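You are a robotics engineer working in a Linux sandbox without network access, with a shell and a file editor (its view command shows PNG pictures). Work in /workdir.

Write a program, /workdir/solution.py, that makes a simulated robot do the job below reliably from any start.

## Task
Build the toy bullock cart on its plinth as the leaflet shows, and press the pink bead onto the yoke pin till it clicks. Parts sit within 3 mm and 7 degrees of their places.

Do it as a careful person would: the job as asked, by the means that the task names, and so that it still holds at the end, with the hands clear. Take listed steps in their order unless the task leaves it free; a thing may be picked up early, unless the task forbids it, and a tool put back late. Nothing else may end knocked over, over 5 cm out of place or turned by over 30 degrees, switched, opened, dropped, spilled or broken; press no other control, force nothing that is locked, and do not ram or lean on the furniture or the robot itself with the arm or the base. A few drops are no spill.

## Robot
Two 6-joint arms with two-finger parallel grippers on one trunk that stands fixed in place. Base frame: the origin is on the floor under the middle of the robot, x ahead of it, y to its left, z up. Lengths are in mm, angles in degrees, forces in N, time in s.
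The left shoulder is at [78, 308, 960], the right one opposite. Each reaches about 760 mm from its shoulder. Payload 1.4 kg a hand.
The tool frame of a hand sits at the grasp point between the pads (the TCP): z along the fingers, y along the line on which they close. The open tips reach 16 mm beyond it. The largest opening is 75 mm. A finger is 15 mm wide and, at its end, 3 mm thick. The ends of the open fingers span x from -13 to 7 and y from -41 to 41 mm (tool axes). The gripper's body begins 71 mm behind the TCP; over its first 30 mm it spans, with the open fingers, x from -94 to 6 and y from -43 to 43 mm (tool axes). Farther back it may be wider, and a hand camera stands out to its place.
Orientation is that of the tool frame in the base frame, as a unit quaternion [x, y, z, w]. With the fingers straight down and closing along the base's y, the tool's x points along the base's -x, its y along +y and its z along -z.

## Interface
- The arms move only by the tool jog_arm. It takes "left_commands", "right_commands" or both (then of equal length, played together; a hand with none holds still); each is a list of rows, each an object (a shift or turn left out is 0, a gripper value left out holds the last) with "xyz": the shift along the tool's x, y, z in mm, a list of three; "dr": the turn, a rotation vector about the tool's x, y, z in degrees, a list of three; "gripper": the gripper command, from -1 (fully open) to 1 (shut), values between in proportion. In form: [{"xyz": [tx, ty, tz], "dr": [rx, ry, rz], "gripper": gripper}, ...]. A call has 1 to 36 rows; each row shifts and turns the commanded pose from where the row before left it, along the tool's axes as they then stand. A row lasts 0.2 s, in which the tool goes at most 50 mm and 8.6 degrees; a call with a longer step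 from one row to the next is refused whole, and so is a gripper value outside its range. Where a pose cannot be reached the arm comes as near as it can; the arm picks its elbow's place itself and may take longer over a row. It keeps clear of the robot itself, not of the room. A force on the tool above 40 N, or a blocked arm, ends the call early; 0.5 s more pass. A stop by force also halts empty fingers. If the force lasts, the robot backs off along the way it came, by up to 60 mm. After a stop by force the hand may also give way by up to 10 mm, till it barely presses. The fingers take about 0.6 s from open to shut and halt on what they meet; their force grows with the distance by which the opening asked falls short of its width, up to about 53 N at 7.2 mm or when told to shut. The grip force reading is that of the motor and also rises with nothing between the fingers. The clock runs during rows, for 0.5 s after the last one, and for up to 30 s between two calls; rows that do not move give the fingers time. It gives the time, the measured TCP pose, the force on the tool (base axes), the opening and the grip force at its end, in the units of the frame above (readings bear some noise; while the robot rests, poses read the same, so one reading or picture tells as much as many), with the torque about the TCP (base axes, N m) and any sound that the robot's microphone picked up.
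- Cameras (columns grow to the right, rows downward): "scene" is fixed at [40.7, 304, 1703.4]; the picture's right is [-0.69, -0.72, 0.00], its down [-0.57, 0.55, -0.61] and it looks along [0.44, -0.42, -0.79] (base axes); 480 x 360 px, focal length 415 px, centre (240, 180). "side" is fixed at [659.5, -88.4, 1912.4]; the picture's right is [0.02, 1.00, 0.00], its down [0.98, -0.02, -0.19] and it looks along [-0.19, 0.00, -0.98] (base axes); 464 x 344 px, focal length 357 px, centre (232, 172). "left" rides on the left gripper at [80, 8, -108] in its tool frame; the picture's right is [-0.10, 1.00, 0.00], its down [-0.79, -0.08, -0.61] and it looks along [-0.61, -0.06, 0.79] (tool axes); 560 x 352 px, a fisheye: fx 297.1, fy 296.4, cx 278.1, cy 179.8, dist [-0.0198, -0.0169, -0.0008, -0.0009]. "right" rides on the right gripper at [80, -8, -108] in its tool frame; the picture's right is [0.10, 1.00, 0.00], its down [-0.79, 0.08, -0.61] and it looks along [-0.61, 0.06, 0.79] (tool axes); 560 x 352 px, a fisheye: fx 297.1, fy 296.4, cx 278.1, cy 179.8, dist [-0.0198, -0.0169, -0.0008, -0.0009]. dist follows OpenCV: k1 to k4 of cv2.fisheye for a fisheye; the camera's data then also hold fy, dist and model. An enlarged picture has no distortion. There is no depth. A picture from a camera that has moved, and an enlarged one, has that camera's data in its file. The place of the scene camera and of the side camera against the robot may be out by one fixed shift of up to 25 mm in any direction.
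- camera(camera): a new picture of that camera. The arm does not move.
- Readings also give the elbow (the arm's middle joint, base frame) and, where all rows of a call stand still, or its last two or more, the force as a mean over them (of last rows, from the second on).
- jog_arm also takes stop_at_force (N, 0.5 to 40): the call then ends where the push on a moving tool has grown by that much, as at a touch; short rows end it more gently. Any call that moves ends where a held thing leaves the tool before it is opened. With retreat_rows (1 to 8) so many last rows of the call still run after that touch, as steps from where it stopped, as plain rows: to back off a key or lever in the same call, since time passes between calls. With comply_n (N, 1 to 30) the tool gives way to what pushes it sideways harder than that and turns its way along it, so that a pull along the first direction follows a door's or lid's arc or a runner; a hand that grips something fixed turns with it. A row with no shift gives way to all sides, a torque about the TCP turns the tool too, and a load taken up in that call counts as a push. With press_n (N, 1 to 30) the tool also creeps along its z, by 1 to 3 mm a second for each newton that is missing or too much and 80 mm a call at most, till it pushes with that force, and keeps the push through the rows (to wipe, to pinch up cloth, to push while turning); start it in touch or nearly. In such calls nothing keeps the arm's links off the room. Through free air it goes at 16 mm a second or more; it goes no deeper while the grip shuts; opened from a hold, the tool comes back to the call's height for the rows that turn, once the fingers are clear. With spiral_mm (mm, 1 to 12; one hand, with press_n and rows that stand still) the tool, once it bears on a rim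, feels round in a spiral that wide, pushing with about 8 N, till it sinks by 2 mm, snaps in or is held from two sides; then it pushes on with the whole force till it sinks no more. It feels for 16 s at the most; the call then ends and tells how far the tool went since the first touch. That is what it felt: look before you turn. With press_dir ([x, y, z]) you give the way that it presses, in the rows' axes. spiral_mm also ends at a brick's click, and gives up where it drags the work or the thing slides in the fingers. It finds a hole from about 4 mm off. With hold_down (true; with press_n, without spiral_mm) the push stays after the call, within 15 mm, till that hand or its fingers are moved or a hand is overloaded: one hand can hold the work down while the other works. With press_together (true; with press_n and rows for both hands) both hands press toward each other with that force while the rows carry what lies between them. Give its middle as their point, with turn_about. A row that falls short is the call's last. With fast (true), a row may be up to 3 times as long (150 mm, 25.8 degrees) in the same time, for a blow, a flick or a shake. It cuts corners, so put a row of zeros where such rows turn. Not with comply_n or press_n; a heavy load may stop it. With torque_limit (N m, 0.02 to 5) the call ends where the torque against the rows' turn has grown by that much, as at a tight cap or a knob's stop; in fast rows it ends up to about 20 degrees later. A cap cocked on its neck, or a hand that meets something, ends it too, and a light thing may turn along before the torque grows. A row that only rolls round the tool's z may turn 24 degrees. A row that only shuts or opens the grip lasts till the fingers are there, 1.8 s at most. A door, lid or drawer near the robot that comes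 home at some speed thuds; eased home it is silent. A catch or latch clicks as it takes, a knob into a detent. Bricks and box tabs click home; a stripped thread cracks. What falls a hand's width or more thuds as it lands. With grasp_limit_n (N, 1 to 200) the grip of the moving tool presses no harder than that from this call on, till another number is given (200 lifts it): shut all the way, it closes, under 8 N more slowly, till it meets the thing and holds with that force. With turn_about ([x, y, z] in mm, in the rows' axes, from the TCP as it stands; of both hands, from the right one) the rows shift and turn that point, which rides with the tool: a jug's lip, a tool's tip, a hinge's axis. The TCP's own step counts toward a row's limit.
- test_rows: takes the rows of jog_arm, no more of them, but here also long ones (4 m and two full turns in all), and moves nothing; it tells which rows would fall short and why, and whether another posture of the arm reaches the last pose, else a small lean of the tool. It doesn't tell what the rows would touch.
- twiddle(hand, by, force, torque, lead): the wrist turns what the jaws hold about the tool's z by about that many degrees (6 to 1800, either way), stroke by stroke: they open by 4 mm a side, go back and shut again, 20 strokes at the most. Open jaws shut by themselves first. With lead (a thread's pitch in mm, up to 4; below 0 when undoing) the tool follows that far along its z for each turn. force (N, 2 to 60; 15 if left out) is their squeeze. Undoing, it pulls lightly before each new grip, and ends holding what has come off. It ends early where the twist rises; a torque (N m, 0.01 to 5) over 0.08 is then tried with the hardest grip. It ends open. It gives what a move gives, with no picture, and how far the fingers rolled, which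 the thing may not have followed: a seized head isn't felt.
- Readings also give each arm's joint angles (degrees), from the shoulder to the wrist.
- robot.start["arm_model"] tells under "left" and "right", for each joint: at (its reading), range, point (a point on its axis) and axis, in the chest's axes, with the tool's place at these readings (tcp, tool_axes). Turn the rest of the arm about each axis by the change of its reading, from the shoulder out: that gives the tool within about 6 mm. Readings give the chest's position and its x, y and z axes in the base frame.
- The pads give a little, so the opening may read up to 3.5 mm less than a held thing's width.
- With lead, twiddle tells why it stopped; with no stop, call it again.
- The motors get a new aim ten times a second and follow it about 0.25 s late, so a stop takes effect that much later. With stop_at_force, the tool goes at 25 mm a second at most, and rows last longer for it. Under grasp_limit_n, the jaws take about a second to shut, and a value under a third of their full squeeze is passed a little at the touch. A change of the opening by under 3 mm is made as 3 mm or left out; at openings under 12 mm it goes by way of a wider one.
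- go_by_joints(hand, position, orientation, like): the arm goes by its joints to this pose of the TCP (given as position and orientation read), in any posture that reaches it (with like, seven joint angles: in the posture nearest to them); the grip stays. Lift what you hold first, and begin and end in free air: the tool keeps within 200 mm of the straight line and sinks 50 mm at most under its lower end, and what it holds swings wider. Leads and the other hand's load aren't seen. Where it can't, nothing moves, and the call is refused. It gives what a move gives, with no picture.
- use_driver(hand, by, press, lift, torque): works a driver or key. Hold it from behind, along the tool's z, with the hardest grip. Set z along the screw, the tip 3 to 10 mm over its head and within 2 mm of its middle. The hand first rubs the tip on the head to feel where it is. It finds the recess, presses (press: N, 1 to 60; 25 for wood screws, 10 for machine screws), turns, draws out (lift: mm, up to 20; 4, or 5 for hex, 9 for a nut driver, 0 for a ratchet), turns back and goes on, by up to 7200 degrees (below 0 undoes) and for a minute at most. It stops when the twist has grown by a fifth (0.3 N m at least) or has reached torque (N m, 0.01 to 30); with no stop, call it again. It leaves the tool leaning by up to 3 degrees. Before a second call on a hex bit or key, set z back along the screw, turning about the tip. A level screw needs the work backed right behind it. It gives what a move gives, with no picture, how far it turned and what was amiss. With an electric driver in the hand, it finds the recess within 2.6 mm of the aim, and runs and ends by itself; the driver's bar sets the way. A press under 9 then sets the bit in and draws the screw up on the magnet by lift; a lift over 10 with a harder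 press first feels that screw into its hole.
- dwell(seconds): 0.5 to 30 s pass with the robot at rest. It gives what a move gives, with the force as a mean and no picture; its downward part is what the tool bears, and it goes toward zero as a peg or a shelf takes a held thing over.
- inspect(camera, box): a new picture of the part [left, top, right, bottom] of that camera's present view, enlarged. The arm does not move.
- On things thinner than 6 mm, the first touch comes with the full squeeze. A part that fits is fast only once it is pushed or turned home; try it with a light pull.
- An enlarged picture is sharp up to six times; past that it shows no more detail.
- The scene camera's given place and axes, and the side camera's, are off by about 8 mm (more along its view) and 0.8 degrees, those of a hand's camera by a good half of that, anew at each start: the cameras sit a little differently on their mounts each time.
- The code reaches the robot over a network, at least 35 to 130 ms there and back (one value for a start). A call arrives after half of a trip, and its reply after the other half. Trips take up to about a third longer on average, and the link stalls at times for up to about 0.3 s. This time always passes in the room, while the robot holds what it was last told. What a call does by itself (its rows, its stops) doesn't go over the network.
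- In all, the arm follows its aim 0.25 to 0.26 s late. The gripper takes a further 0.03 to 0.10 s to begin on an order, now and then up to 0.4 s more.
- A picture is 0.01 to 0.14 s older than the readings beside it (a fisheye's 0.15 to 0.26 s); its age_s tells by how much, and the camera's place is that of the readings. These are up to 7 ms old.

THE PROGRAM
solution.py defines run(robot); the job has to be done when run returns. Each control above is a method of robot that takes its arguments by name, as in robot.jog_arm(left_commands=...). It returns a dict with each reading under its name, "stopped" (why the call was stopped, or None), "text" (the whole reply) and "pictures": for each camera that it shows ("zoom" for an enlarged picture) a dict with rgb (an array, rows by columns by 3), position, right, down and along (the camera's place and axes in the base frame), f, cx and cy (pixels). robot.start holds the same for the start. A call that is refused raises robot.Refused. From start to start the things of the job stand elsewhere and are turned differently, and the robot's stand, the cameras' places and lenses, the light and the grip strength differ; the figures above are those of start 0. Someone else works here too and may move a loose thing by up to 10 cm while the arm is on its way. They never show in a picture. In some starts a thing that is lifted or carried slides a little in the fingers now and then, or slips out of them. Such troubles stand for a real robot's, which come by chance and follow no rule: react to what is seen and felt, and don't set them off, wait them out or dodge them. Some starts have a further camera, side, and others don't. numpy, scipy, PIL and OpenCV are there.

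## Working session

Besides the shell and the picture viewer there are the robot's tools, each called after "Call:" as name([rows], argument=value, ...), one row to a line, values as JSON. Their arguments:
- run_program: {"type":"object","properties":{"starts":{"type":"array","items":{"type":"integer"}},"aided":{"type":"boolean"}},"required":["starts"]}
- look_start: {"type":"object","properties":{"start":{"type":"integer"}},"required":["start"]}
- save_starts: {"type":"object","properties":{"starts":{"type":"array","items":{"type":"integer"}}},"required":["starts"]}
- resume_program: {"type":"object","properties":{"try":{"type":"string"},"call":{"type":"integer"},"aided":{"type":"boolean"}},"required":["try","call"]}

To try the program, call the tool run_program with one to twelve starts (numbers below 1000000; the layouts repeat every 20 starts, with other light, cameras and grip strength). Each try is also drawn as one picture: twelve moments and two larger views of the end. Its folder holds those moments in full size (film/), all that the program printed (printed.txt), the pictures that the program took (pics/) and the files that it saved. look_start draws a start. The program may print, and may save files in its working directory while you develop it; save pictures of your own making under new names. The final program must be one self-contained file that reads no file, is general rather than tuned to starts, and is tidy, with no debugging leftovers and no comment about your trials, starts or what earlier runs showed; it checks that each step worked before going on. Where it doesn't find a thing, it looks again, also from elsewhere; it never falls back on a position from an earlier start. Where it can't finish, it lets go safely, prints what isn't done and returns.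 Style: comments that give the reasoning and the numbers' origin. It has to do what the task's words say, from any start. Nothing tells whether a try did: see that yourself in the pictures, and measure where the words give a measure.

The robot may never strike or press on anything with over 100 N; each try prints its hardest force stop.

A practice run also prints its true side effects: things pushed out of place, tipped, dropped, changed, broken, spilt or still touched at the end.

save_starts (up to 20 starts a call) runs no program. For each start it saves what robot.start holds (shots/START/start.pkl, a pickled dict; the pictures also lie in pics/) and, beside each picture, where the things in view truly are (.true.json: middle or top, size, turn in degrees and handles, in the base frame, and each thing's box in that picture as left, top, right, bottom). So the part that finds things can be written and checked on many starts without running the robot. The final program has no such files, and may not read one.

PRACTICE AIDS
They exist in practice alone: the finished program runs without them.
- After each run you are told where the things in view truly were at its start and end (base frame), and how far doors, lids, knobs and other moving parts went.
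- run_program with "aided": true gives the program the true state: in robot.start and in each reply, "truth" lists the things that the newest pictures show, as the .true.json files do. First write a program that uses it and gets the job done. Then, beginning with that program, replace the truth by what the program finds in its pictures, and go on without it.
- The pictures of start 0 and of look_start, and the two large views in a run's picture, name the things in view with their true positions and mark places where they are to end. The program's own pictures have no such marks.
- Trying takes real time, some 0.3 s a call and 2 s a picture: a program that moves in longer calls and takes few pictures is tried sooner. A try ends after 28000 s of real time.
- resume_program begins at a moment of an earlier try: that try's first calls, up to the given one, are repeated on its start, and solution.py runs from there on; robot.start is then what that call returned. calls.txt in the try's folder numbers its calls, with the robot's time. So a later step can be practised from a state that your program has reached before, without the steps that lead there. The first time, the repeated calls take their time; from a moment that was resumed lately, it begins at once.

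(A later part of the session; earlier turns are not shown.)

```bash
cd /workdir; wc -l src/*; cat src/i_job.py
```

```text
   303 src/a_geometry.py
   202 src/b_parts.py
   352 src/c_sight.py
   108 src/d_search.py
   232 src/e_world.py
   366 src/f_arm.py
   309 src/g_plan.py
   277 src/h_move.py
   568 src/i_job.py
  2717 total


# ---------------------------------------------------------------- picking and fitting

def near_fingers(hand, part):
    """Points that a picture of the part at the fingertips has to hold."""
    points, tips = carry(part.pose(), part.shape.extremes), carry(hand.pose(), 10 * Z)
    return np.vstack([points[np.linalg.norm(points - tips, axis=1) < 110], around(tips, 45)])


class Fitting:
    """One go at fitting a held part, while the camera of its hand and that of the other hand watch from two sides."""

    def __init__(self, fitter, hand, station, copy):
        self.fitter, self.hand, self.station, self.copy = fitter, hand, station, copy
        self.part, self.watcher, self.sights = hand.held, None, []

    def tool(self, gap):
        """The tool's pose with the part's tips that far before the mouths."""
        station = self.station
        return shift((station.depth + gap) * station.way_out()) @ station.pose() @ station.askew @ self.copy @ inverse(self.part.local)

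    def tips(self):
        return carry(self.part.local @ inverse(self.copy), self.station.tips)

    def height(self):
        return self.station.miss(self.part)[:, 2].max()

    def gap(self):
        return self.station.miss(self.part)[:, 2].min() - self.station.depth

    def inside(self):
        """Whether the part is in so far that it would stay. It is then never pulled out again: if it is tilted,
        it locks in its hole and takes the cart along."""
        miss = self.station.miss(self.part)
        return -8 < self.height() < 0.58 * self.station.depth and np.linalg.norm(miss[:, :2], axis=1).max() < 4 + self.station.play

    def doubt(self):
        """The covariance of the tips against their base, along the station's axes."""
        axes = self.station.pose()[:3, :3]
        return np.mean([axes.T @ self.part.doubt(self.station.base, mouth) @ axes for mouth in self.station.mouths()], 0)

    def doubt_across(self):
        return np.sqrt(np.linalg.eigvalsh(self.doubt()[:2, :2])[-1])

    def scene(self):
        """What the pictures have to hold: the part, and enough of the base to tell where the mouths are."""
        middle, base = self.station.mouths().mean(0), self.station.base
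        points = carry(base.pose(), base.shape.points[::5])
        return np.vstack([points[np.linalg.norm(points - middle, axis=1) < 100], around(middle, 45), near_fingers(self.hand, self.part)])

    def watch(self, *cameras):
        """Looks through these cameras, or through both."""
        seen, base = {}, self.station.base
        for camera in cameras or [self.hand.camera] + [self.watcher] * (self.watcher is not None):
            before = self.station.miss(self.part)  # DEV
            for thing, support in self.fitter.look(camera, self.scene(), self.part, base).support.items():
                seen[thing] = max(support, seen.get(thing, 0))
            log('   miss', self.station.miss(self.part).round(2).tolist(), 'was', before.round(1).tolist(), (rotvec(self.station.misfit(self.part)) / DEG).round(1), 'sd', np.sqrt(np.diag(self.doubt())).round(2))
        for thing in base, self.part:
            if not cameras and seen.get(thing, 1) < World.FAIR - 0.05:
                thing.checked = thing is self.hand.held
                raise Trouble(f'the {thing.name} is not where it should be')

    def post_watcher(self):
        """Brings the other camera to where it will tell most about the tips, once they are just before the mouths."""
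        fitter, world, hand, station = self.fitter, self.fitter.world, self.hand, self.station
        things, real, home = [self.part, station.base, *hand.fingers], world.remember(), self.tool(-station.depth)

        def judge(camera):
            world.foresee(camera.preview(points), things)
            return 14 * self.doubt_across() + 4 * np.sqrt(self.doubt()[2, 2])

        postures = [joints for joints in hand.joints_for(np.array([self.tool(6), home, home @ shift(-BACK_OFF * Z)]))
                    if np.all(np.isfinite(joints))] + [hand.joints]
        hand.stand(postures[0], hand.width)
        hand.wander(10)
        points = self.scene()
        world.foresee(hand.camera.preview(points), things)
        ranked = fitter.rank_views([fitter.other(hand)], station.mouths().mean(0) + 5 * station.way_out(), (240, 310, 390, 480), 32,
                                   judge, self.sights, postures)
        world.restore(real)
        camera = fitter.take_view(ranked, self.sights)
        log('   views', len(ranked), [(round(r[0], 1), r[3].round(2).tolist()) for r in ranked[:3]], 'took', camera and self.sights[-1].round(2))
        if camera is not None:
            self.watcher = camera
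            self.watch(camera)

    def approach(self):
        self.fitter.travel(self.hand, self.hand.joints_for(self.tool(25)))
        self.part.loosen(1, 0.3)
        self.watch(self.hand.camera)
        self.post_watcher()

    def line_up(self, aside):
        """Brings the tips before the mouths, till a look finds no more than a small correction to be made."""
        hand, station = self.hand, self.station
        for count in range(7):
            if self.gap() > 17 or station.tilt(self.part, station.askew) > (2.2 + 0.7 * count) * DEG:
                hand.slide(self.tool(13), pace=0.3)     # with all joints at work it may stray by 4 mm
                hand.trim(self.tips(), station.mouths() + aside, 1.5, station.way_out(), 7)
            else:
                moved = hand.trim(self.tips(), station.mouths() + aside, 0.6, station.way_out(), 5)
                if moved < 2.5:
                    return
                if moved == np.inf:
                    self.back_out()
            self.watch()
            if self.doubt_across() > 0.65 and len(self.sights) < 2:
                self.post_watcher()
        raise Trouble(f'the {self.part.name} can not be lined up')

    def back_out(self):
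        hand, way, gap = self.hand, self.station.way_out(), self.gap()
        if gap < -3:
            hand.withdraw((9 - gap) * way, 0.2)
        else:       # by one joint, so that the others keep their aim
            hand.go([hand.led_on(self.tips(), way, max(7 - gap, 4))], 0.2, free=False)
        self.fitter.shaken(hand)

    def wiggle(self, force, sideways):
        """Pushes the part in lightly, with a growing push all round and a twist to and fro."""
        axes, angles = self.station.pose()[:3, :3], np.arange(18) * 60 * DEG
        sizes = np.linspace(0.45, 1, len(angles)) * sideways
        sizes[[0, -1]] = 0
        pushes = np.c_[sizes * np.cos(angles), sizes * np.sin(angles), np.full(len(angles), -force)]
        twists = np.outer(100 * sizes * np.sin(0.75 * angles) * (not self.part.kind.round), Z)
        self.hand.bear(self.tips().mean(0), np.c_[pushes @ axes.T, twists @ axes.T])
        log('   wiggled', self.station.miss(self.part).round(2).tolist())

    def enter(self):
        """Gets the tips into the mouths. After two misses the pictures are taken to be a little off, and it aims aside."""
        hand, station = self.hand, self.station
        for misses, offset in enumerate([(0, 0), (0, 0), (0, 1), (0, -1), (1, 0), (-1, 0)]):
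            aside = 1.2 * station.pose()[:3, :2] @ np.linalg.eigh(self.doubt()[:2, :2])[1] @ offset
            self.line_up(aside)
            hand.stab(self.tips(), station.mouths() + aside, station.way_out(), min(station.depth + 2, 11))
            log('   stabbed', station.miss(self.part).round(2).tolist(), 'lag', ((hand.aim - hand.joints) / DEG).round(1))
            if self.height() > station.depth - 0.55 * min(station.depth, 11):       # held up on the rim: it feels about
                self.wiggle(1.2, 2.6 if self.part.name == 'bullock' else 1.7)
            self.fitter.shaken(hand, pushed=True)
            if self.gap() < -2:
                self.watch()
                if station.engages(self.part) or self.inside():
                    return
            self.back_out()
            self.watch()
            if misses % 2 == 0:
                self.post_watcher()
        raise Trouble(f'the {self.part.name} does not go in')

    def seat(self):
        """Takes a part that has begun to go in home, or so near that its weight does the rest."""
        hand, station = self.hand, self.station
        falls = station.way_out()[2]
        for count, force in enumerate((0, 0, 2, 3.5)[int(falls > 0.5) + int(self.height() < 3.5):]):
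            if station.miss(self.part)[:, 2].mean() < 1.5 + falls * (0.8 + 0.5 * count):
                break
            if force:       # the arm gives by about 4 mm a newton
                self.wiggle(force + min(self.height(), 8) / 4, 0.7 + force / 2)
            else:
                hand.slide(*[self.tool(self.gap() + 3)] * count, self.tool(-station.depth - 2), pace=GENTLY, free=False)
                log('   slid', station.miss(self.part).round(2).tolist(), 'lag', ((hand.aim - hand.joints) / DEG).round(1))
            self.fitter.shaken(hand, pushed=True)
            self.watch()
        if not self.inside():
            raise Trouble(f'the {self.part.name} does not go home')

    def press_home(self):
        """Presses ever harder, within the 6 to 30 N that push fits need, till there is a click."""
        hand = self.hand
        for force in (8, 13, 19, 26, 33):
            if hand.clicked:
                break
            hand.bear(self.tips()[0], [np.r_[-force * self.station.way_out(), 0, 0, 0]])
            log('   pressed', force, self.station.miss(self.part).round(2).tolist(), (rotvec(self.station.misfit(self.part)) / DEG).round(1), hand.clicked)
        hand.relax()
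        self.fitter.shaken(hand)
        if not hand.clicked:
            raise Trouble(f'the {self.part.name} does not click')

    def let_go(self):
        station, part, height = self.station, self.part, max(self.height(), 0)
        self.fitter.release(self.hand, station.base)
        self.fitter.shaken(self.hand)
        fall = height * station.way_out()[2] / 2
        station.assume(part, height - fall, 1 + fall)
        self.watch()
        part.checked = station.holds(part)
        if not part.checked:
            raise Trouble(f'the {part.name} does not sit right')

    def run(self):
        log('fit', self.part.name, 'at', self.station.pose()[:3, 3].round(), 'z', self.tool(0)[:3, 2].round(2), 'q', (self.hand.joints_for(self.tool(0)) / DEG).round())
        self.hand.clicked, engaged = False, self.station.engages(self.part)
        if engaged:
            self.post_watcher()
        else:
            self.approach()
        try:
            if not engaged:
                self.enter()
            if self.part.name == 'bead':
                self.press_home()
            else:
                self.seat()
        except Trouble:
            if self.hand.held is not None and self.inside():
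                self.let_go()
            elif self.hand.held is not None:
                self.hand.withdraw(max(20 - self.gap(), 10) * self.station.way_out(), 0.2)
                self.fitter.shaken(self.hand)
            raise
        self.let_go()


class Fitter(Robot):
    """Takes parts from where they lie to where they are wanted."""

    def __init__(self, robot):
        super().__init__(robot)
        self.fitted = {}        # station: part

    def shaken(self, hand, pushed=False):
        """After a touch, the hand may have bent, the part slid in it and the plinth shifted. While it is pushed on,
        the bed rocks on its posts by up to 7 degrees."""
        hand.wander(30)
        if hand.held is not None:
            hand.held.loosen(1.5, 0.5)
        self.world.plinth.jolt(0.6)
        for station, part in self.fitted.items():
            station.assume(part, np.clip(station.misfit(part)[2, 3], 0, 3) if part.name == 'wheel' else 0, 0.5)
        if self.world.bed in self.fitted.values():
            self.world.bed.loosen(np.array([3.5 if pushed else 1, 0, 0]), 0, about=np.zeros(3))

    def reach_for(self, part, goals):
        """Chooses a grasp that leads to one of the goals, and brings the open hand before it."""
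        for _ in range(4):
            self.locate(part)
            rest = Station(None, part.pose(), 0 if part.parent is None else 12)
            for spare in (14, 8):
                route = Route(self.world, self.hands, part, goals, spare)
                choice = route.pick(rest)
                if choice:
                    break
            else:
                part.checked = False
                raise Trouble(f'there is no way to take the {part.name} to its place')
            hand, width, grasp = choice
            tool = part.pose() @ grasp
            log('pick', part.name, hand.name, 'cost %.1f' % route.cost, 'direct' if route.next in route.goals else 'via', 'w %.1f' % width, 'at', tool[:3, 3].round(), 'z', tool[:3, 2].round(2), 'grasp', grasp[:3, 3].round(), 'q', (hand.joints_for(tool) / DEG).round())
            self.travel(hand, hand.joints_for(tool @ shift(-BACK_OFF * Z)), route.opening(width, rest))
            part.jolt(0.5)
            if self.spot(hand.camera, part, np.vstack([near_fingers(hand, part), around(tool[:3, 3], 50)])):
                copies = part.kind.copies @ grasp
                changes = inverse(tool) @ part.pose() @ copies
                best = np.argmax(np.trace(changes, axis1=1, axis2=2))
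                if np.linalg.norm(changes[best, :3, 3]) < 16 and np.linalg.norm(rotvec(changes[best])) < 12 * DEG:
                    return hand, route, width, copies[best]
            elif part.parent is not None:
                part.parent.checked = False
        raise Trouble(f'the {part.name} does not stay where it is seen')

    def grasp(self, part, goals):
        """Grasps a part in a way that leads to one of its goals. Returns the hand and the route."""
        hand, route, width, grasp = self.reach_for(part, goals)
        part.grips.append((hand, grasp))

        def tool(gap=0):
            return part.pose() @ grasp @ shift(-gap * Z)

        def miss():
            return (inverse(hand.pose()) @ tool())[:3, 3]

        part.checked = False
        aside = int(np.linalg.norm(miss()[:2]) > 3)
        hand.slide(*[tool(0.8 * BACK_OFF)] * aside, tool(11), tool(2), pace=[0.5] * (1 + aside) + [GENTLY])
        for _ in range(3):
            part.jolt(0.3)
            if self.look(hand.camera, near_fingers(hand, part), part).support.get(part, 0) < World.FAIR - 0.05:
                raise Trouble(f'the {part.name} is not between the fingers')
            moved = hand.trim(np.zeros((1, 3)), tool()[None, :3, 3], 1.8)
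            if moved < 6 or np.linalg.norm(miss()) < 3.5 < moved == np.inf:
                break
        else:
            raise Trouble(f'the fingers do not get round the {part.name}')
        aside = miss()[1]
< truncated lines 298-313 >
... / (8 * DEG)) + 2):
                bar.local = bar.local @ shift(bar.shape.middle) @ turn(X, roll) @ shift(-bar.shape.middle)
                bar.loosen(3, 0.7)
                tries.append((self.read(picture, bar).support.get(bar, 0), world.remember()))
                log('   roll', round(roll / DEG), 'of', round(tilt / DEG), round(tries[-1][0], 2), 'left', round(np.arctan2(bar.local[1, 2], bar.local[1, 1]) / DEG, 1))
                world.restore(before)
            world.restore(max(tries, key=lambda one: one[0])[1])

    def put_down(self, hand, station, copy):
        part = hand.held

        def tool(gap):
            return shift(gap * Z) @ station.pose() @ copy @ inverse(part.local)

        log('put', part.name, 'at', station.pose()[:3, 3].round(), 'up', station.pose()[:3, 2].round(2), 'z', tool(0)[:3, 2].round(2))
        self.travel(hand, hand.joints_for(tool(25)))
        self.look(hand.camera, around(part.middle(), min(part.shape.reach + 80, 150)), part)
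        hand.slide(tool(7), tool(-2), pace=(0.3, GENTLY), free=False)
        self.release(hand, None)
        part.put(None, self.world.settle(part.shape, station.pose() @ copy), 0.1, 0.1)
        part.jolt(1.5)
        self.spot(hand.camera, part, around(part.middle(), min(part.shape.reach + 40, 150)))

    def release(self, hand, base):
        """Opens the fingers as far as there is room for, and draws them back."""
        part, hand.held = hand.held, None
        part.hand_over(base)
        openings = np.clip(hand.width + np.array([20, 14, 9]), 13, OPEN)
        gaps = Room(self.world, part).arm_gaps(hand, np.tile(hand.joints, (3, 1)), openings)
        hand.grip(openings[np.argmax(np.minimum(gaps, 2.5))])
        hand.withdraw(-BACK_OFF * hand.pose()[:3, 2])

    def bring(self, part, goals):
        """Takes a part to one of the goals, if need be by way of other places, and returns that goal.
        With no goals, any place that is out of the way will do."""
        for _ in range(5):
            if part.parent in self.hands:
                hand, route = part.parent, Route(self.world, self.hands, part, goals, 14)
            else:
                begun = [goal for goal in goals or [] if goal.depth and part in self.world.scenery and goal.engages(part)]
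                hand, route = self.grasp(part, begun or goals)
                if begun and begun[0].engages(part):
                    Fitting(self, hand, begun[0], begun[0].copy_for(part)).run()
                    return begun[0]
                hand.slide(shift(35 * Z) @ hand.pose(), pace=0.3, free=False)
                if part.name in ('rail', 'yoke'):
                    self.see_roll(hand, part)
            station, copy = route.put(hand)
            if station.depth:
                Fitting(self, hand, station, copy).run()
            else:
                self.put_down(hand, station, copy)
            if goals is None or station in goals:
                return station
        raise Trouble(f'the {part.name} got no nearer to its place')


# ---------------------------------------------------------------- the job

def leaflet_steps(world):
    """The parts in the leaflet's order, each with its places."""
    plinth, bed, sides = world.plinth, world.bed, (1, -1)

    def pair(x):
        return [(x, 0, 0), (-x, 0, 0)]

    def on_deck(xs, ys):
        return [Station(bed, shift(x, y, DECK), 9) for x in xs for y in ys]

    stakes = np.multiply(STAKE_Y, sides)
    return [('bullock', [Station(plinth, shift(POCKET_X, side * POCKET_Y, POCKET_FLOOR), SLAB - POCKET_FLOOR, pair(34), 0.7)
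                         for side in sides]),
            ('bed', [Station(plinth, shift(BED_X, 0, POST_TOP), 8.7, pair(PEG_X))]),
            # A hub that scrapes along the top of the axle catches in the cross hole, so the wheel leans outward as it comes.
            ('wheel', [Station(bed, along(side * Y, (0, side * (BOLSTER + HUB + 0.5), AXLE_Z)), 40, [-HUB * Z], 1.3,
                               shift(-0.7 * side, 0, -HUB) @ turn(Y, -5 * DEG * side) @ shift(HUB * Z)) for side in sides]),
            ('linchpin', [Station(bed, shift(0, side * PIN_Y, AXLE_Z + 4.87), 11) for side in sides]),
            ('driver', on_deck([RIDER_X], [0])),
            ('churn', on_deck([-RIDER_X], [0])),
            ('yellow stake', on_deck([0], stakes)),
            ('red stake', on_deck([STAKE_X, -STAKE_X], stakes)),
            ('rail', [Station(bed, shift(0, y, DECK + STAKE_TOP), 12.2, pair(STAKE_X)) for y in stakes]),
            ('yoke', [Station(bed, shift(YOKE_X, 0, POLE_TOP) @ turn(Z, 90 * DEG), 16.6, pair(20))]),
            ('bead', [Station(bed, shift(YOKE_X, 0, 15), 10, [(0, 0, 0)])])]


class Job(Fitter):
    PATIENCE = 7        # tries at one step
    # While the second of each pair is in its place, the first can't have left its own.
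    HELD_BY = {'bed': 'wheel', 'wheel': 'linchpin', 'yellow stake': 'rail', 'red stake': 'rail', 'yoke': 'bead'}

    def __init__(self, robot):
        super().__init__(robot)
        self.steps, self.plinth_ready, self.failures = leaflet_steps(self.world), False, collections.Counter()
        for name, stations in self.steps:
            for part in self.world.named(name):
                part.seats = [(station.base, station.local) for station in stations]

    def loose_parts(self):
        return [part for part in self.world.parts if part not in self.world.racked]

    def survey(self):
        world = self.world
        self.search([world.left_tray, world.right_tray, world.plinth] + self.loose_parts())
        for thing in [world.left_tray, world.right_tray] + self.loose_parts() + [world.plinth]:
            self.locate(thing)

    def plinth_places(self):
        """The plinth's own pose, and others near the table's edge in which it is clear of the trays. Each has a cost:
        for the move, for tight room, and for loose parts that would have to be cleared away."""
        world, yaws = self.world, turn(Z, np.arange(-180, 180, 5) * DEG)
        x, y, k = (grid.ravel() for grid in np.meshgrid((0, 12, 25, 45), np.arange(-180, 240, 5), np.arange(len(yaws))))
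        edge = world.table.shape.points[:, 0].min() + abs(yaws[k, 0, :2]) @ PLINTH_HALF
        poses = world.table.pose() @ shift(np.c_[edge + x, y, 0 * x]) @ yaws[k]
        rims = np.vstack([carry(thing.pose(), thing.shape.points[::3]) for thing in (world.left_tray, world.right_tray)])
        gaps = outside_cart(carry(inverse(poses), rims[abs(rims[:, 2] - TABLE_TOP - 8) < 4])).min(1)
        costs = 3 + 12 * np.exp(-gaps / 6)
        order = np.argsort(costs + x / 15)
        order = order[gaps[order] > 4]
        order = order[np.unique((k // 3 + 100 * (y // 30))[order], return_index=True)[1]]      # the best of each neighbourhood
        poses, costs = np.vstack([world.plinth.pose()[None], poses[order]]), np.r_[0, costs[order]]
        for part in self.loose_parts():
            costs += 3 * (outside_cart(carry(inverse(poses) @ part.pose(), part.shape.extremes)).min(1) < 14)
        return poses, costs

    def choose_plinth_place(self):
        """The plinth is loose, and mostly stands where the arms reach it only at full stretch. This imagines the whole
        job done at each of its places, and returns the one where that is easiest; None if that is where it stands."""
        world, hands = self.world, self.hands
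        places, costs = self.plinth_places()
        world.plinth_stops, real = places[1::len(places) // 40 + 1], world.remember()
        work = [(world.plinth, Station(None, world.plinth.pose()))] + [
            pair for name, stations in self.steps for pair in zip(world.named(name), stations)]
        picks = [Route(world, hands, part, [], 14).table(Station(None, part.pose(), 12), True).min(-1) for part, _ in work]
        world.scenery = [world.plinth]
        for (part, station), pick in zip(work, picks):
            route = Route(world, hands, part, [], 5)
            tools, copies = (station.pose() @ route.grasps.tools).reshape(-1, 4, 4), route.grasps.tools.shape[1]
            tools, grasps = tools[tools[:, 2, 2] < 0.1], np.flatnonzero(tools[:, 2, 2] < 0.1) // copies
            crowding = route.room.crowding(tools, route.opening(route.grasps.widths[grasps], station), station.lift())
            moves, best = places @ inverse(world.plinth.pose()), np.full(len(places), 25.0)
            for hand, own in zip(hands, pick):
                # A loose part can be put down and taken anew in any other way.
                anew = np.inf if part in world.racked else Route.REGRASP + (3 if np.isfinite(own).any() else 12)
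                totals = crowding + route.grasps.costs[grasps] / 2 + np.minimum(own[grasps], anew)
                order = np.argsort(totals)[:np.sum(totals < 25)]
                order = order[np.unique(np.round(3 * tools[order, :3, 1:3]), axis=0, return_index=True)[1]]     # one for each direction
                best = np.minimum(best, (totals[order] + awkwardness(hand, moves[:, None] @ tools[order], (
                    moves[:, :3, :3] @ station.lift())[:, None], station.upright)).min(1, initial=np.inf))
            best[0] *= part is not world.plinth
            costs += best + best ** 2 / 20      # one hard step is worse than several that are a little awkward
            if part is not world.plinth:
                part.parent, part.local = station.base, station.local
                world.scenery.append(part)
        world.restore(real)
        log('plinth to', places[costs.argmin()][:3, 3].round(), (rotvec(places[costs.argmin()]) / DEG).round(), 'cost %.0f stay %.0f of %d' % (costs.min(), costs[0], len(costs)))
        return places[costs.argmin()] if costs.argmin() else None

    def place_plinth(self):
        world = self.world
        self.survey()
        place = self.choose_plinth_place()
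        world.plinth_place = world.plinth.pose() if place is None else place
        for part in self.loose_parts():
            if outside_cart(carry(inverse(world.plinth_place) @ part.pose(), part.shape.extremes)).min() < 14:
                self.bring(part, None)
        if place is not None:
            self.bring(world.plinth, [Station(None, place)])
        self.plinth_ready = True

    def add_part(self, name, stations):
        free = [station for station in stations if station not in self.fitted]
        parts = [part for part in self.world.named(name) if part not in self.fitted.values()]
        # What is in hand or half fitted comes first; of racked parts the nearest, which frees the way to the others.
        # After repeated failures another one has its turn.
        parts.sort(key=lambda part: (part.parent not in self.hands + [free[0].base], len(part.grips) // 3, part.middle()[0]))
        part = parts[0]
        self.locate(free[0].base)
        self.locate(part)
        there = [station for station in free if part.parent not in self.hands and station.holds(part) and name != 'bead']
        station = there[0] if there else self.bring(part, free)
        part.hand_over(station.base)
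        self.fitted[station] = part

    def audit(self):
        """Looks the cart over from near by. A part that two views fail to show in its place, and none does, counts as
        loose again. Returns whether there is no such part."""
        world, unsure, misses, sights = self.world, dict(self.fitted), collections.Counter(), []
        self.locate(world.plinth)
        while unsure and len(sights) < 5:
            parts = list(unsure.values())
            points = np.vstack([around(part.middle(), min(part.shape.reach, 60) + 20) for part in parts])
            camera = self.view(parts, points, (250, 320), 42, sights)
            if camera is None:
                break
            self.shaken(camera.hand)
            for station, part in unsure.items():
                station.assume(part, 0.5, 1.5)
            support = self.look(camera, points, world.plinth, *parts).support
            for station, part in list(unsure.items()):
                if support.get(part, 0) > part.good - 0.1 and station.holds(part):
                    del unsure[station]
                elif part in support:
                    log('   unsure', part.name, round(support[part], 2), station.miss(part).round(1).tolist(), round(station.tilt(part) / DEG))
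                    misses[part] += 1
        firm = {part.name for station, part in self.fitted.items() if station not in unsure}
        amiss = {station: part for station, part in unsure.items() if misses[part] > 1 and self.HELD_BY.get(part.name) not in firm}
        for station, part in amiss.items():
            log('TROUBLE', 'audit', part.name)
            part.checked = False
            del self.fitted[station]
        return not amiss

    def free_hands(self, let_go):
        """Gets both hands into free air; a held part is put down if so wanted."""
        for hand in self.hands:
            if hand.held is not None:
                hand.withdraw(15 * Z)
                hand.held.jolt(1)
            elif Room(self.world).arm_gaps(hand, hand.joints[None], [hand.width])[0] < 8:
                hand.grip(np.clip(hand.width + 9, 13, OPEN))
                hand.withdraw(-BACK_OFF * hand.pose()[:3, 2])
        for hand in self.hands:
            if hand.held is not None and let_go:
                self.bring(hand.held, None)

    def next_step(self):
        if not self.plinth_ready:
            return 'plinth', self.place_plinth
        for name, stations in self.steps:
            if not all(station in self.fitted for station in stations):
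                return name, lambda: self.add_part(name, stations)
        return 'check', self.audit

    def build(self):
        """Does the first step that isn't done, till the finished cart has passed its check. After every second failure
        the part is taken anew, and the cart is checked."""
        failed = False
        while True:
            name, step = self.next_step()
            try:
                if failed:
                    failed, anew = False, self.failures[name] % 2 == 0
                    self.free_hands(anew)
                    if anew and self.fitted and not self.audit():
                        continue
                checkpoint(self)
                passed = step()
                if passed:
                    return
                if name == 'check':
                    raise Trouble('not all parts are seen in their places')
                self.failures[name] = max(0, self.failures[name] - 2)
            except (Trouble, ValueError) as trouble:        # the latter from a picture with next to nothing in it
                log('TROUBLE', trouble if isinstance(trouble, Trouble) else __import__('traceback').format_exc())
                self.failures[name], failed = self.failures[name] + 1, True
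                if self.failures[name] >= self.PATIENCE:
                    raise Trouble(trouble)


def log(*words):
    print(*words)


def checkpoint(job):
    pass
```

```bash
cd /workdir; cat src/f_arm.py; sed -n 294,316p src/i_job.py
```

```text
# ---------------------------------------------------------------- the arms
# Joints: heading, shoulder, elbow, wrist pitch, wrist yaw, roll. The lengths are those of the robot's arm model.

UPPER_ARM, FOREARM, WRIST, TOOL = (0, 0, 264), (-60, 0, 245), (0, 0, 74), (44, 0, 166.3)
JOINT_AXES, LINKS = (Z, Y, Y, Y, -X, Z), ((20, 0, 0), UPPER_ARM, FOREARM, WRIST, (0, 0, 0), TOOL)
# The stops, less a margin. With the elbow straighter than this the hand sways for seconds, unseen by the readings.
LOWEST, HIGHEST = np.array([-120, -60, 36, -85, -80, -115]) * DEG, np.array([120, 110, 165, 85, 80, 115]) * DEG
# Friction makes a joint stop this far short of its command after a sudden step, and after a steady move (measured).
BAND, LAG = np.array([[0.26, 1.2, 0.8, 0.7, 0.6, 0.5], [0.27, 1.2, 0.95, 1.1, 0.62, 0.55]]) * DEG
SCATTER = np.array([0.3, 0.25, 0.2, 0.18, 0.12, 0.1]) * DEG         # of a small turn; the first joint also has play
TICK = 0.1 * DEG        # joints are read in such steps
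STIFFNESS = np.array([80, 80, 80, 10, 10, 10]) * 1000.0     # N mm a radian; from how joints lag under a known push
HELD_UP = np.array([2.5, 4.5, 4.5, 4.5, 4, 4]) * DEG        # twice the most that a joint falls short in free air
OPEN = 75
GENTLY = 0.1        # of the full speed: 24 mm a second, at which a touch on the table stays far under 40 N


def link_poses(side, joints):
    """The frames at the shoulder, elbow, wrist pitch, wrist centre (twice) and TCP."""
    pose, poses = shift(60, 300 * side, 960), []
    for axis, link, angle in zip(JOINT_AXES, LINKS, np.moveaxis(joints, -1, 0)):
        pose = pose @ turn(axis, angle) @ shift(link)
        poses.append(pose)
    return poses


def joints_for(side, poses):
    """The joint angles that give these TCP poses, with the elbow up; NaN beyond the arm's reach."""
    x, y, z = np.moveaxis(poses[..., :3, :3], (-1, -2), (0, 1))
    wrist = TOOL[0] * -x + TOOL[2] * -z + np.moveaxis(poses[..., :3, 3] - (60, 300 * side, 960), -1, 0)
    heading = np.arctan2(wrist[1], wrist[0])
    cos, sin = np.cos(heading), np.sin(heading)
    pitch = np.arctan2(cos * z[0] + sin * z[1], z[2]) % (2 * np.pi)
    yaw = np.arcsin(np.clip(cos * z[1] - sin * z[0], -1, 1))
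    roll = np.arctan2(cos * x[1] - sin * x[0], cos * y[1] - sin * y[0])
    out = np.hypot(wrist[0], wrist[1]) - LINKS[0][0] - WRIST[2] * np.sin(pitch)
    up, upper, fore = wrist[2] - WRIST[2] * np.cos(pitch), UPPER_ARM[2], np.linalg.norm(FOREARM)
    bend = (out ** 2 + up ** 2 - upper ** 2 - fore ** 2) / (2 * upper * fore)
    bend = np.arccos(np.where(abs(bend) < 1, bend, np.nan))
    shoulder = np.arctan2(out, up) - np.arctan2(fore * np.sin(bend), upper + fore * np.cos(bend))
    elbow = bend - np.arctan2(FOREARM[0], FOREARM[2])
    return np.stack([heading, shoulder, elbow, pitch - shoulder - elbow, yaw, roll], -1)


def strain(joints):
    """The cost of a posture: 0 well within the joints' ranges, rising toward their ends, infinite beyond."""
    room = np.minimum(joints - LOWEST, HIGHEST - joints) / DEG
    cost = np.sum(np.clip(1 - room / (10, 10, 22, 12, 20, 14), 0, 1) ** 2, -1)
    return np.where(np.all(room > 0, -1), 4 * cost, np.inf)


def camera_pose(data):
    axes = np.c_[data['right'], data['down'], data['along']]
    return frame(Rotation.from_matrix(axes).as_matrix(), data['position'])


class Camera(Node):
    """A camera; its given place is off by a little that stays the same throughout."""

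    def __init__(self, world, robot, name, hand=None):
        super().__init__(world, name)
        self.robot, self.hand, self.lens = robot, hand, robot.start['pictures'][name]
        self.mount = camera_pose(self.lens) if hand is None else inverse(hand.reading) @ camera_pose(self.lens)
        self.put(hand, self.mount, *((0.8, 16) if hand is None else (0.5, 3.5)))

    def box(self, points):
        """The corners of the part of the camera's view that holds these points, as far as they are in it."""
        lens, size = self.lens, np.array(self.lens['rgb'].shape[1::-1])
        seen = carry(inverse(self.pose()), points)
        off_axis = np.minimum(angle_between(seen, Z), 80 * DEG)[:, None]
        pixels = (lens['cx'], lens['cy']) + lens['f'] * unit(seen[:, :2]) * (off_axis if 'dist' in lens else np.tan(off_axis))
        low, high = np.clip(pixels.min(0), 0, size), np.clip(pixels.max(0), 0, size)
        half = np.maximum((high - low) / 2, size / 12)          # it is sharp up to six times
        middle = np.clip((low + high) / 2, half, size - half)
        return np.array([middle - half, middle + half]).astype(int)

    def zoom(self, points):
        return Picture(self.robot.inspect(camera=self.name, box=self.box(points).ravel().tolist())['pictures']['zoom'], self)

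    def preview(self, points):
        """The view that a hand's enlarged picture of these points would have."""
        lens, size = self.lens, np.full(2, self.lens['rgb'].shape[1])
        corners = np.array(list(itertools.product(*(self.box(points) - (lens['cx'], lens['cy'])).T))) / lens['f']
        corners = unit(corners) * np.tan(np.minimum(np.linalg.norm(corners, axis=1, keepdims=True), 1.1))
        focal = size[0] / np.ptp(corners, axis=0).max()
        return View(self, focal, (size - focal * (corners.min(0) + corners.max(0))) / 2, size)


class Hand(Node):
    """An arm. Its node is the true tool frame: the reading, turned and shifted about the TCP (in base axes) by an
    error of which one part lasts and one part wanders as the arm moves."""

    LASTING, WANDERING = np.repeat([3.5 * DEG, 6], 3), np.repeat([1.1 * DEG, 3.5], 3)
    SETTLE = 2      # rows of rest after a move; before that the hand still swings and pictures lag

    def __init__(self, world, robot, name):
        super().__init__(world, name, size=12)
        self.robot, self.side, self.held, self.clicked = robot, 1 if name == 'left' else -1, None, False
        self.errors, self.reading = np.zeros(12), None
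        world.spread[self.slots, self.slots] = np.diag(np.r_[self.LASTING, self.WANDERING] ** 2)
        self.fingers = [Node(world, 'finger', finger_shape(side), 0) for side in (1, -1)]
        palm = Node(world, 'palm', palm_shape(), 0)
        self.limbs = [Node(world, 'limb', Shape([rod('unknown', -np.array(link), (0, 0, 0), 50)], 30, 30), 0) for link in LINKS[1:4]]
        for node in self.fingers + [palm]:
            node.parent = self
        self.body = self.fingers + [palm] + self.limbs
        world.scenery += self.body
        world.hands.append(self)
        self.take_in(robot.start)
        self.camera = Camera(world, robot, name, self)
        self.band, self.lag = BAND.copy(), LAG.copy()
        self.lose_aim()

    def motion(self):
        motion = np.zeros((6, len(self.belief.spread)))
        motion[:, self.slots] = np.tile(adjoint(shift(self.local[:3, 3])), 2)
        return motion

    def correct(self, step):
        self.errors = self.errors + step
        self.local = self.true_pose(self.reading)

    def true_pose(self, reading, sign=1):
        """The true pose at a reading, or with sign -1 the reading at a true pose."""
        error = sign * (self.errors[:6] + self.errors[6:])
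        return frame(turn(error[:3])[:3, :3] @ reading[..., :3, :3], reading[..., :3, 3] + error[3:])

    def joints_for(self, poses):
        return joints_for(self.side, self.true_pose(poses, -1))

    def wander(self, travel):
        """The wandering error is renewed over some 200 mm of travel."""
        keep, slots, spread = np.exp(-travel / 200), slice(self.slots.start + 6, self.slots.stop), self.belief.spread
        spread[slots] *= keep
        spread[:, slots] *= keep
        spread[slots, slots] += np.diag(self.WANDERING ** 2 * (1 - keep ** 2))
        self.errors = self.errors * np.repeat([1, keep], 6)

    def stand(self, joints, width):
        """Sets the arm's frames to a posture, a real or an imagined one."""
        poses = link_poses(self.side, joints)
        if self.reading is not None:
            step = inverse(self.reading) @ poses[-1]
            self.wander(np.linalg.norm(step[:3, 3]) + 200 * np.linalg.norm(rotvec(step)))
        self.joints, self.width, self.reading, self.local = joints, width, poses[-1], self.true_pose(poses[-1])
        for finger, side in zip(self.fingers, (1, -1)):
            finger.local = shift(0, side * width / 2, 0)
        for limb, pose in zip(self.limbs, poses[1:]):
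            limb.local = pose

    def take_in(self, reply):
        """Takes the pose from the joints' readings; the reading of the pose itself has more noise."""
        heading, shoulder, _, elbow, pitch, yaw, roll = np.array(reply[self.name + '_joint angles']) * DEG
        self.stand(np.array([-self.side * heading, shoulder, elbow, pitch, self.side * (yaw - 90 * DEG), -self.side * roll]),
                   reply[self.name + '_grip_width'])

    def lose_aim(self):
        """The aim is the posture to which the motors pull. It can't be read, only reckoned from the rows sent (which
        add up to aim + bias) and from where the joints stop. Once the robot has set it by itself, that starts anew."""
        self.aim, self.bias, self.aim_known = self.joints.copy(), np.zeros(6), np.zeros(6, bool)

    def rows(self, aims, paces):
        """Rows that take the aim through these postures, straight in the joints and at such shares of the full speed."""
        joints, self.aim = [self.aim + self.bias], aims[-1]
        for aim, pace in zip(np.add(aims, self.bias), np.broadcast_to(paces, len(aims))):
            for count in itertools.count(1):
                poses = link_poses(self.side, np.linspace(joints[-1], aim, count + 1))[-1]
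                moves = inverse(poses[:-1]) @ poses[1:]
                size = max(np.linalg.norm(moves[:, :3, 3], axis=1).max() / 48, np.linalg.norm(rotvec(moves), axis=1).max() / (8.4 * DEG))
                if size < pace:
                    break
            joints += list(np.linspace(joints[-1], aim, count + 1)[1:])
        poses = link_poses(self.side, np.array(joints))[-1]
        moves = inverse(poses[:-1]) @ poses[1:]
        return [{'xyz': xyz, 'dr': dr} for xyz, dr in zip(moves[:, :3, 3].tolist(), (rotvec(moves) / DEG).tolist())]

    def send(self, rows):
        """Plays rows."""
        for first in range(0, len(rows), 36):
            try:
                reply = self.robot.jog_arm(**{self.name + '_commands': rows[first:first + 36]})
            except self.robot.Refused as refusal:
                self.lose_aim()
                raise Trouble(f'a move was refused: {refusal}')
            stopped, self.clicked = reply['stopped'], self.clicked or 'click' in reply['text'].lower()
            if stopped and self.held is not None:
                reply = self.robot.dwell(seconds=0.6)       # if the part is gone, the fingers show it by then
            for hand in self.belief.hands:      # an arm at rest creeps, too
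                hand.take_in(reply)
            if stopped:
                self.lose_aim()
            for hand in self.belief.hands:
                hand.check_hold()
            if stopped:
                raise Trouble(f'the {self.name} arm was {stopped}')

    def check_hold(self):
        """Fingers that lose a part shut all the way."""
        if self.held is not None and self.width < 1.5:
            part, self.held = self.held, None
            part.hand_over(None)
            part.local, part.checked = self.belief.settle(part.shape, part.local), False
            raise Trouble(f'the {part.name} slipped out of the {self.name} hand')

    def relax(self, *rows):
        """Takes the aim back to the joints, so that the arm no longer pushes; then plays these rows."""
        self.send(self.rows([self.joints], 1) + list(rows))

    def go(self, path, pace=1.0, opening=None, free=True):
        """Goes through these postures. Each joint's aim leads by what friction takes in its direction, and by nothing
        where it is to stand; at a slow pace that lead is taken up first, so that the joints start together.
        A free move is one that should touch nothing."""
        aims, last, far = [self.aim], self.joints, np.sum(abs(np.diff([self.joints, *path], axis=0))) > 15 * DEG
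        paces = []
        for joints, speed in zip(path, np.broadcast_to(pace, len(path))):
            change = joints - last
            ways = np.sign(change) * (abs(change) > TICK)
            if speed < 1 and np.any(abs(last + 0.9 * ways * self.band - aims[-1]) > 0.6 * self.band):
                aims.append(last + 0.9 * ways * self.band)
                paces.append(max(speed, 0.4))
            aims.append(joints + ways * self.lag)
            paces.append(speed)
            last = joints
        rows = self.rows(aims[1:], paces) + [{} for _ in range(self.SETTLE if far else 1)]
        if opening is not None:
            rows[0]['gripper'] = 1 - 2 * opening / OPEN
        self.send(rows)
        if free and (self.held is None or not self.held.large):       # under the plinth's weight the arm sags
            if self.aim_known.all() and np.any(abs(last - self.joints) > HELD_UP):
                log('      held up', ((last - self.joints) / DEG).round(1))
                self.relax()
                self.lose_aim()
                raise Trouble(f'something holds the {self.name} arm up')
            known = self.aim_known
            self.learn_friction(self.lag, LAG, ways * (abs(change) > 3 * TICK), last - self.joints, 0.25)
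            # A bias that outlasts long moves is a fault in the sum of the rows.
            self.bias = self.bias * np.where(known, 0.7 if far else 1, 0.1)

    def learn_friction(self, band, usual, ways, miss, gain):
        """A joint that falls short has its aim elsewhere than reckoned, or a wider band. The bias is bounded,
        since it may just as well be a touch that holds the joint back."""
        most = np.where(self.aim_known, 2, 6) * DEG
        bias = np.clip(self.bias + abs(ways) * np.where(self.aim_known, gain, 0.8) * miss, -most, most)
        band[:] = np.clip(band + 0.3 * gain * self.aim_known * ways * miss, 0.7 * usual, 1.4 * usual)
        self.aim, self.bias, self.aim_known = self.aim + self.bias - bias, bias, self.aim_known | (ways != 0)

    def nudge(self, change):
        """Turns some joints a little while friction holds the rest. From rest a joint jumps by half a degree at least,
        so smaller turns are made by a pulse of one row: the drive passes on 0.6 of that, and the joint makes 0.7 of
        what lies beyond its band. Returns False if the joints act as though the hand had met something."""
        start, ways, small = self.joints, np.sign(change), abs(change) < 0.65 * DEG
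        change = np.where(small, change, change - 0.15 * DEG * ways)        # going too far would cost more
        lead = np.where(small, (change / 0.7 + ways * self.band) / 0.6, change + ways * self.band)
        aims = [start + lead, start + ~small * lead, start + ~small * change]
        if np.any(abs(self.aim - start) > 0.5 * self.band):
            aims.insert(0, start)
        self.send(self.rows(aims, 1))
        miss = start + change - self.joints + 0.5 * TICK * ways * (self.joints == start)
        if np.any(self.aim_known & (abs(miss) > 1.3 * DEG + 0.15 * abs(change))):
            log('      nudge blocked', (miss / DEG).round(1))
            self.relax()
            return False
        self.learn_friction(self.band, BAND, ways, miss / np.where(small, 0.7, 1), np.where(small, 0.45, 0.25))
        return True

    def line(self, start, end):
        """Postures along the straight line between two true poses."""
        count = int(np.linalg.norm(end[:3, 3] - start[:3, 3]) / 30) + 1
        shares = np.arange(1, count + 1) / count
        path = self.joints_for(shift(np.outer(shares, end[:3, 3] - start[:3, 3])) @ start @ turn(rotvec(inverse(start) @ end), shares))
        # Planning keeps a margin that may be used up here.
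        if not np.all((path > LOWEST - np.array([3, 3, 10, 3, 6, 3]) * DEG) & (path < HIGHEST + 3 * DEG)):
            raise Trouble(f'the {self.name} arm does not reach')
        return list(path)

    def slide(self, *poses, pace=0.6, **options):
        """Goes to true poses in straight lines, all at one pace or each at its own."""
        lines = list(map(self.line, (self.pose(), *poses), poses))
        self.go(sum(lines, []), np.repeat(np.broadcast_to(pace, len(poses)), [len(line) for line in lines]), **options)

    def withdraw(self, move, pace=0.4):
        """Gets away from a touch by that shift or, where the arm can't do so, by rising from the shoulder."""
        try:
            path = self.line(self.pose(), shift(move) @ self.pose())
        except Trouble:
            path = [self.joints - np.eye(6)[1] * np.linalg.norm(move) / 450]
        self.go(path, pace, free=False)

    def rates(self, points):
        """How points that ride on the tool move as each joint turns (joints, points, 3)."""
        places = carry(self.true_pose(link_poses(self.side, self.joints + 1e-4 * np.eye(7, 6))[-1]), points)
        return (places[:6] - places[6]) / 1e-4

    def leader(self, points, way):
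        """The joint that moves these points most nearly along that line, and by how much for each radian."""
        rates = self.rates(points).mean(1)
        joint = np.argmax(abs(unit(rates[:5]) @ way))
        return joint, rates[joint] @ way

    def fewest_turns(self, points, miss, tolerance, way=None):
        """The change of joints that makes up for the miss of these points best, counting the scatter and the tilt that
        each joint brings. If a way is given, the joint that leads along it is free, and only the miss across it counts."""
        rates, free = self.rates(points), [] if way is None else [self.leader(points, way)[0]]
        if way is not None:     # it matters less that the points arrive together
            rates, miss = (v - 0.6 * ((v - v.mean(-2, keepdims=True)) @ way)[..., None] * way for v in (rates, miss))
        best = (np.inf, None)
        for count in range(4):
            for joints in itertools.combinations([joint for joint in range(6) if joint not in free], count):
                joints, change = list(joints), np.zeros(6)
                change[joints + free] = np.linalg.lstsq(rates[joints + free].reshape(-1, miss.size).T, miss.ravel(), 1e-6)[0]
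                left = np.linalg.norm(miss - np.tensordot(change, rates, 1), axis=1).max()
                if count == 0 and left < tolerance:
                    return change, True
                tilt = np.linalg.norm([change[0], change[1:4].sum(), change[4], 0.4 * change[5]]) / DEG
                scatter = ((SCATTER ** 2 + (0.15 * change) ** 2) * dot(rates, rates).mean(1) + 0.02) @ (abs(change) > TICK / 2)
                cost = left ** 2 + 0.15 * (scatter + tilt ** 2)
                if count and cost < best[0]:
                    best = cost, change
        return best[1], False

    def trim(self, points, targets, tolerance, way=None, gap=0):
        """Brings points that ride on the tool to their targets, step by step and with as few joints as will do,
        while friction holds the others. With a way (outward), they stop about that gap short of the targets, where
        one joint alone can take them on: its path is then free of scatter. Returns how far they were moved (infinite
        after a touch)."""
        start = carry(self.pose(), points)
        for _ in range(6):
            change, done = self.fewest_turns(points, targets - carry(self.pose(), points), tolerance, way)
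            if way is not None:
                joint, rate = self.leader(points, way)
                change[joint] += gap / rate
                change[joint] *= not -gap < change[joint] * rate < 0.55 * gap
                done = done and change[joint] == 0
            log('      trim', (targets - carry(self.pose(), points)).round(1).tolist(), (change / DEG).round(2), done)
            if done:
                break
            if not self.nudge(change * (abs(change) > 0.3 * TICK)):
                return np.inf
        return np.linalg.norm(carry(self.pose(), points) - start, axis=1).max()

    def led_on(self, points, way, distance):
        """The posture in which the leading joint alone has moved these points that far along the way."""
        joint, rate = self.leader(points, way)
        return self.joints + np.eye(6)[joint] * distance / rate

    def stab(self, points, targets, way, depth):
        """Takes the points on by the leading joint alone till they are 3 mm past the targets, then straight on."""
        entered = self.led_on(points, way, np.mean((targets - carry(self.pose(), points)) @ way) - 3)
        pose = self.true_pose(link_poses(self.side, entered)[-1])
        end = shift(np.mean(targets - carry(pose, points), 0) - depth * way) @ pose
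        self.go([entered] + self.line(pose, end), GENTLY, free=False)

    def bear(self, point, loads):
        """Bears on what the hand touches with each load in turn: a force (N) at that point of the tool and a torque
        (N mm) about it, in base axes. The wrist is so soft that an aim which merely lay beyond the touch would bend it;
        instead each joint's aim leads by its share of the load."""
        tools = self.true_pose(link_poses(self.side, self.joints + 1e-4 * np.eye(7, 6))[-1]) @ shift(point)
        rates = np.c_[tools[:6, :3, 3] - tools[6, :3, 3], rotvec(tools[:6] @ inverse(tools[6]))] / 1e-4
        leads = np.asarray(loads) @ rates.T / STIFFNESS
        leads += self.band * np.clip(3 * leads / self.band, -1, 1)
        self.send(self.rows(list(self.joints + leads), 0.35) + [{}])

    def grip(self, opening):
        self.relax({'gripper': 1 - 2 * opening / OPEN}, {})
        part.local, part.checked, hand.held = shift(-aside * Y) @ part.local, True, part
        part.loosen(3, np.array([0.8, 1, 0.8]))
        return hand, route

    def see_roll(self, hand, bar):
        """A bar that is pinched by two edges may stay so, or roll till its faces lie on the pads."""
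        world, tilt = self.world, (np.arctan2(bar.local[1, 2], bar.local[1, 1]) + np.pi / 4) % (np.pi / 2) - np.pi / 4
        if abs(tilt) > 6 * DEG:
            picture, before, tries = hand.camera.zoom(near_fingers(hand, bar)), world.remember(), []
            for roll in np.linspace(0, tilt, int(abs(tilt) / (8 * DEG)) + 2):
                bar.local = bar.local @ shift(bar.shape.middle) @ turn(X, roll) @ shift(-bar.shape.middle)
                bar.loosen(3, 0.7)
                tries.append((self.read(picture, bar).support.get(bar, 0), world.remember()))
                log('   roll', round(roll / DEG), 'of', round(tilt / DEG), round(tries[-1][0], 2), 'left', round(np.arctan2(bar.local[1, 2], bar.local[1, 1]) / DEG, 1))
                world.restore(before)
            world.restore(max(tries, key=lambda one: one[0])[1])

    def put_down(self, hand, station, copy):
        part = hand.held

        def tool(gap):
            return shift(gap * Z) @ station.pose() @ copy @ inverse(part.local)
```

```bash
cd /workdir; grep -n "" runs/027_start9/log.txt | sed -n '1,400p' | cut -c1-230 | awk 'NR>150' | grep -v "^.*   *views" | tail -n 90
```

```text
151:[132 271/313]       trim [[-7.7, 4.5, -9.9]] [ 0.    2.66  0.   -0.3   1.47  0.  ] False
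152:[133 273/314]       nudge blocked [ 0.1  1.8  0.8 -1.3  1.1  0.1]
153:[135 274/316]     look left j1 bead 0.57
154:[135 274/316]       trim [[-8.0, 6.6, -9.1]] [1.54 2.33 0.02 0.   0.   0.  ] False
155:[136 276/318]       nudge blocked [ 0.2  1.5  1.1 -1.6  1.   0. ]
156:[137 277/318] TROUBLE the fingers do not get round the bead
157:[141 283/323]     look left j0 bed 0.74 yoke 0.86 plint 0.72
158:[141 283/323] CHECKPOINT 141 2
159:[143 286/326]     look left j0 
160:[143 286/327]     find bead True (array([301., 301., 748.]), array([-0.02,  1.  ,  0.09])) ['620 0.75 256', '611 0.74 252']
161:[143 286/332] pick bead left cost 17.4 direct w 15.1 at [300. 308. 760.] z [ 0.01 -0.52 -0.86] grasp [11. -0. 17.] q [ 13.  23. 135.  33. -29. 107.]
162:[145 293/337]     look left j0 bead 0.69
163:[147 296/339]     look left j0 bead 0.64
164:[147 296/339]       trim [[2.8, -8.2, -14.1]] [-2.13  3.28  0.   -3.21  0.    0.  ] False
165:[148 298/340]       nudge blocked [-1.4  2.5  1.1 -4.3 -0.8  0.5]
166:[150 298/342]     look left j0 bead 0.63
167:[150 298/342]       trim [[2.4, -8.3, -14.6]] [-2.14  3.34  0.   -3.16  0.    0.  ] False
168:[151 300/343]       nudge blocked [-1.6  2.3  1.4 -4.5 -0.4  0.1]
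169:[153 301/345]     look left j0 bead 0.65
170:[153 301/345]       trim [[1.9, -8.4, -14.9]] [-2.11  3.37  0.   -3.04  0.    0.  ] False
171:[154 302/346]       nudge blocked [-1.5  2.6  0.9 -3.8 -0.6  0.3]
172:[155 303/346] TROUBLE the fingers do not get round the bead
173:[155 303/346] TROUBLE giving up on bead
174:[157 307/349] CHECKPOINT 157 2
175:[159 310/352]     look left j0 bed 0.77 yoke 0.72 plint 0.71
176:[159 310/352] DONE
```

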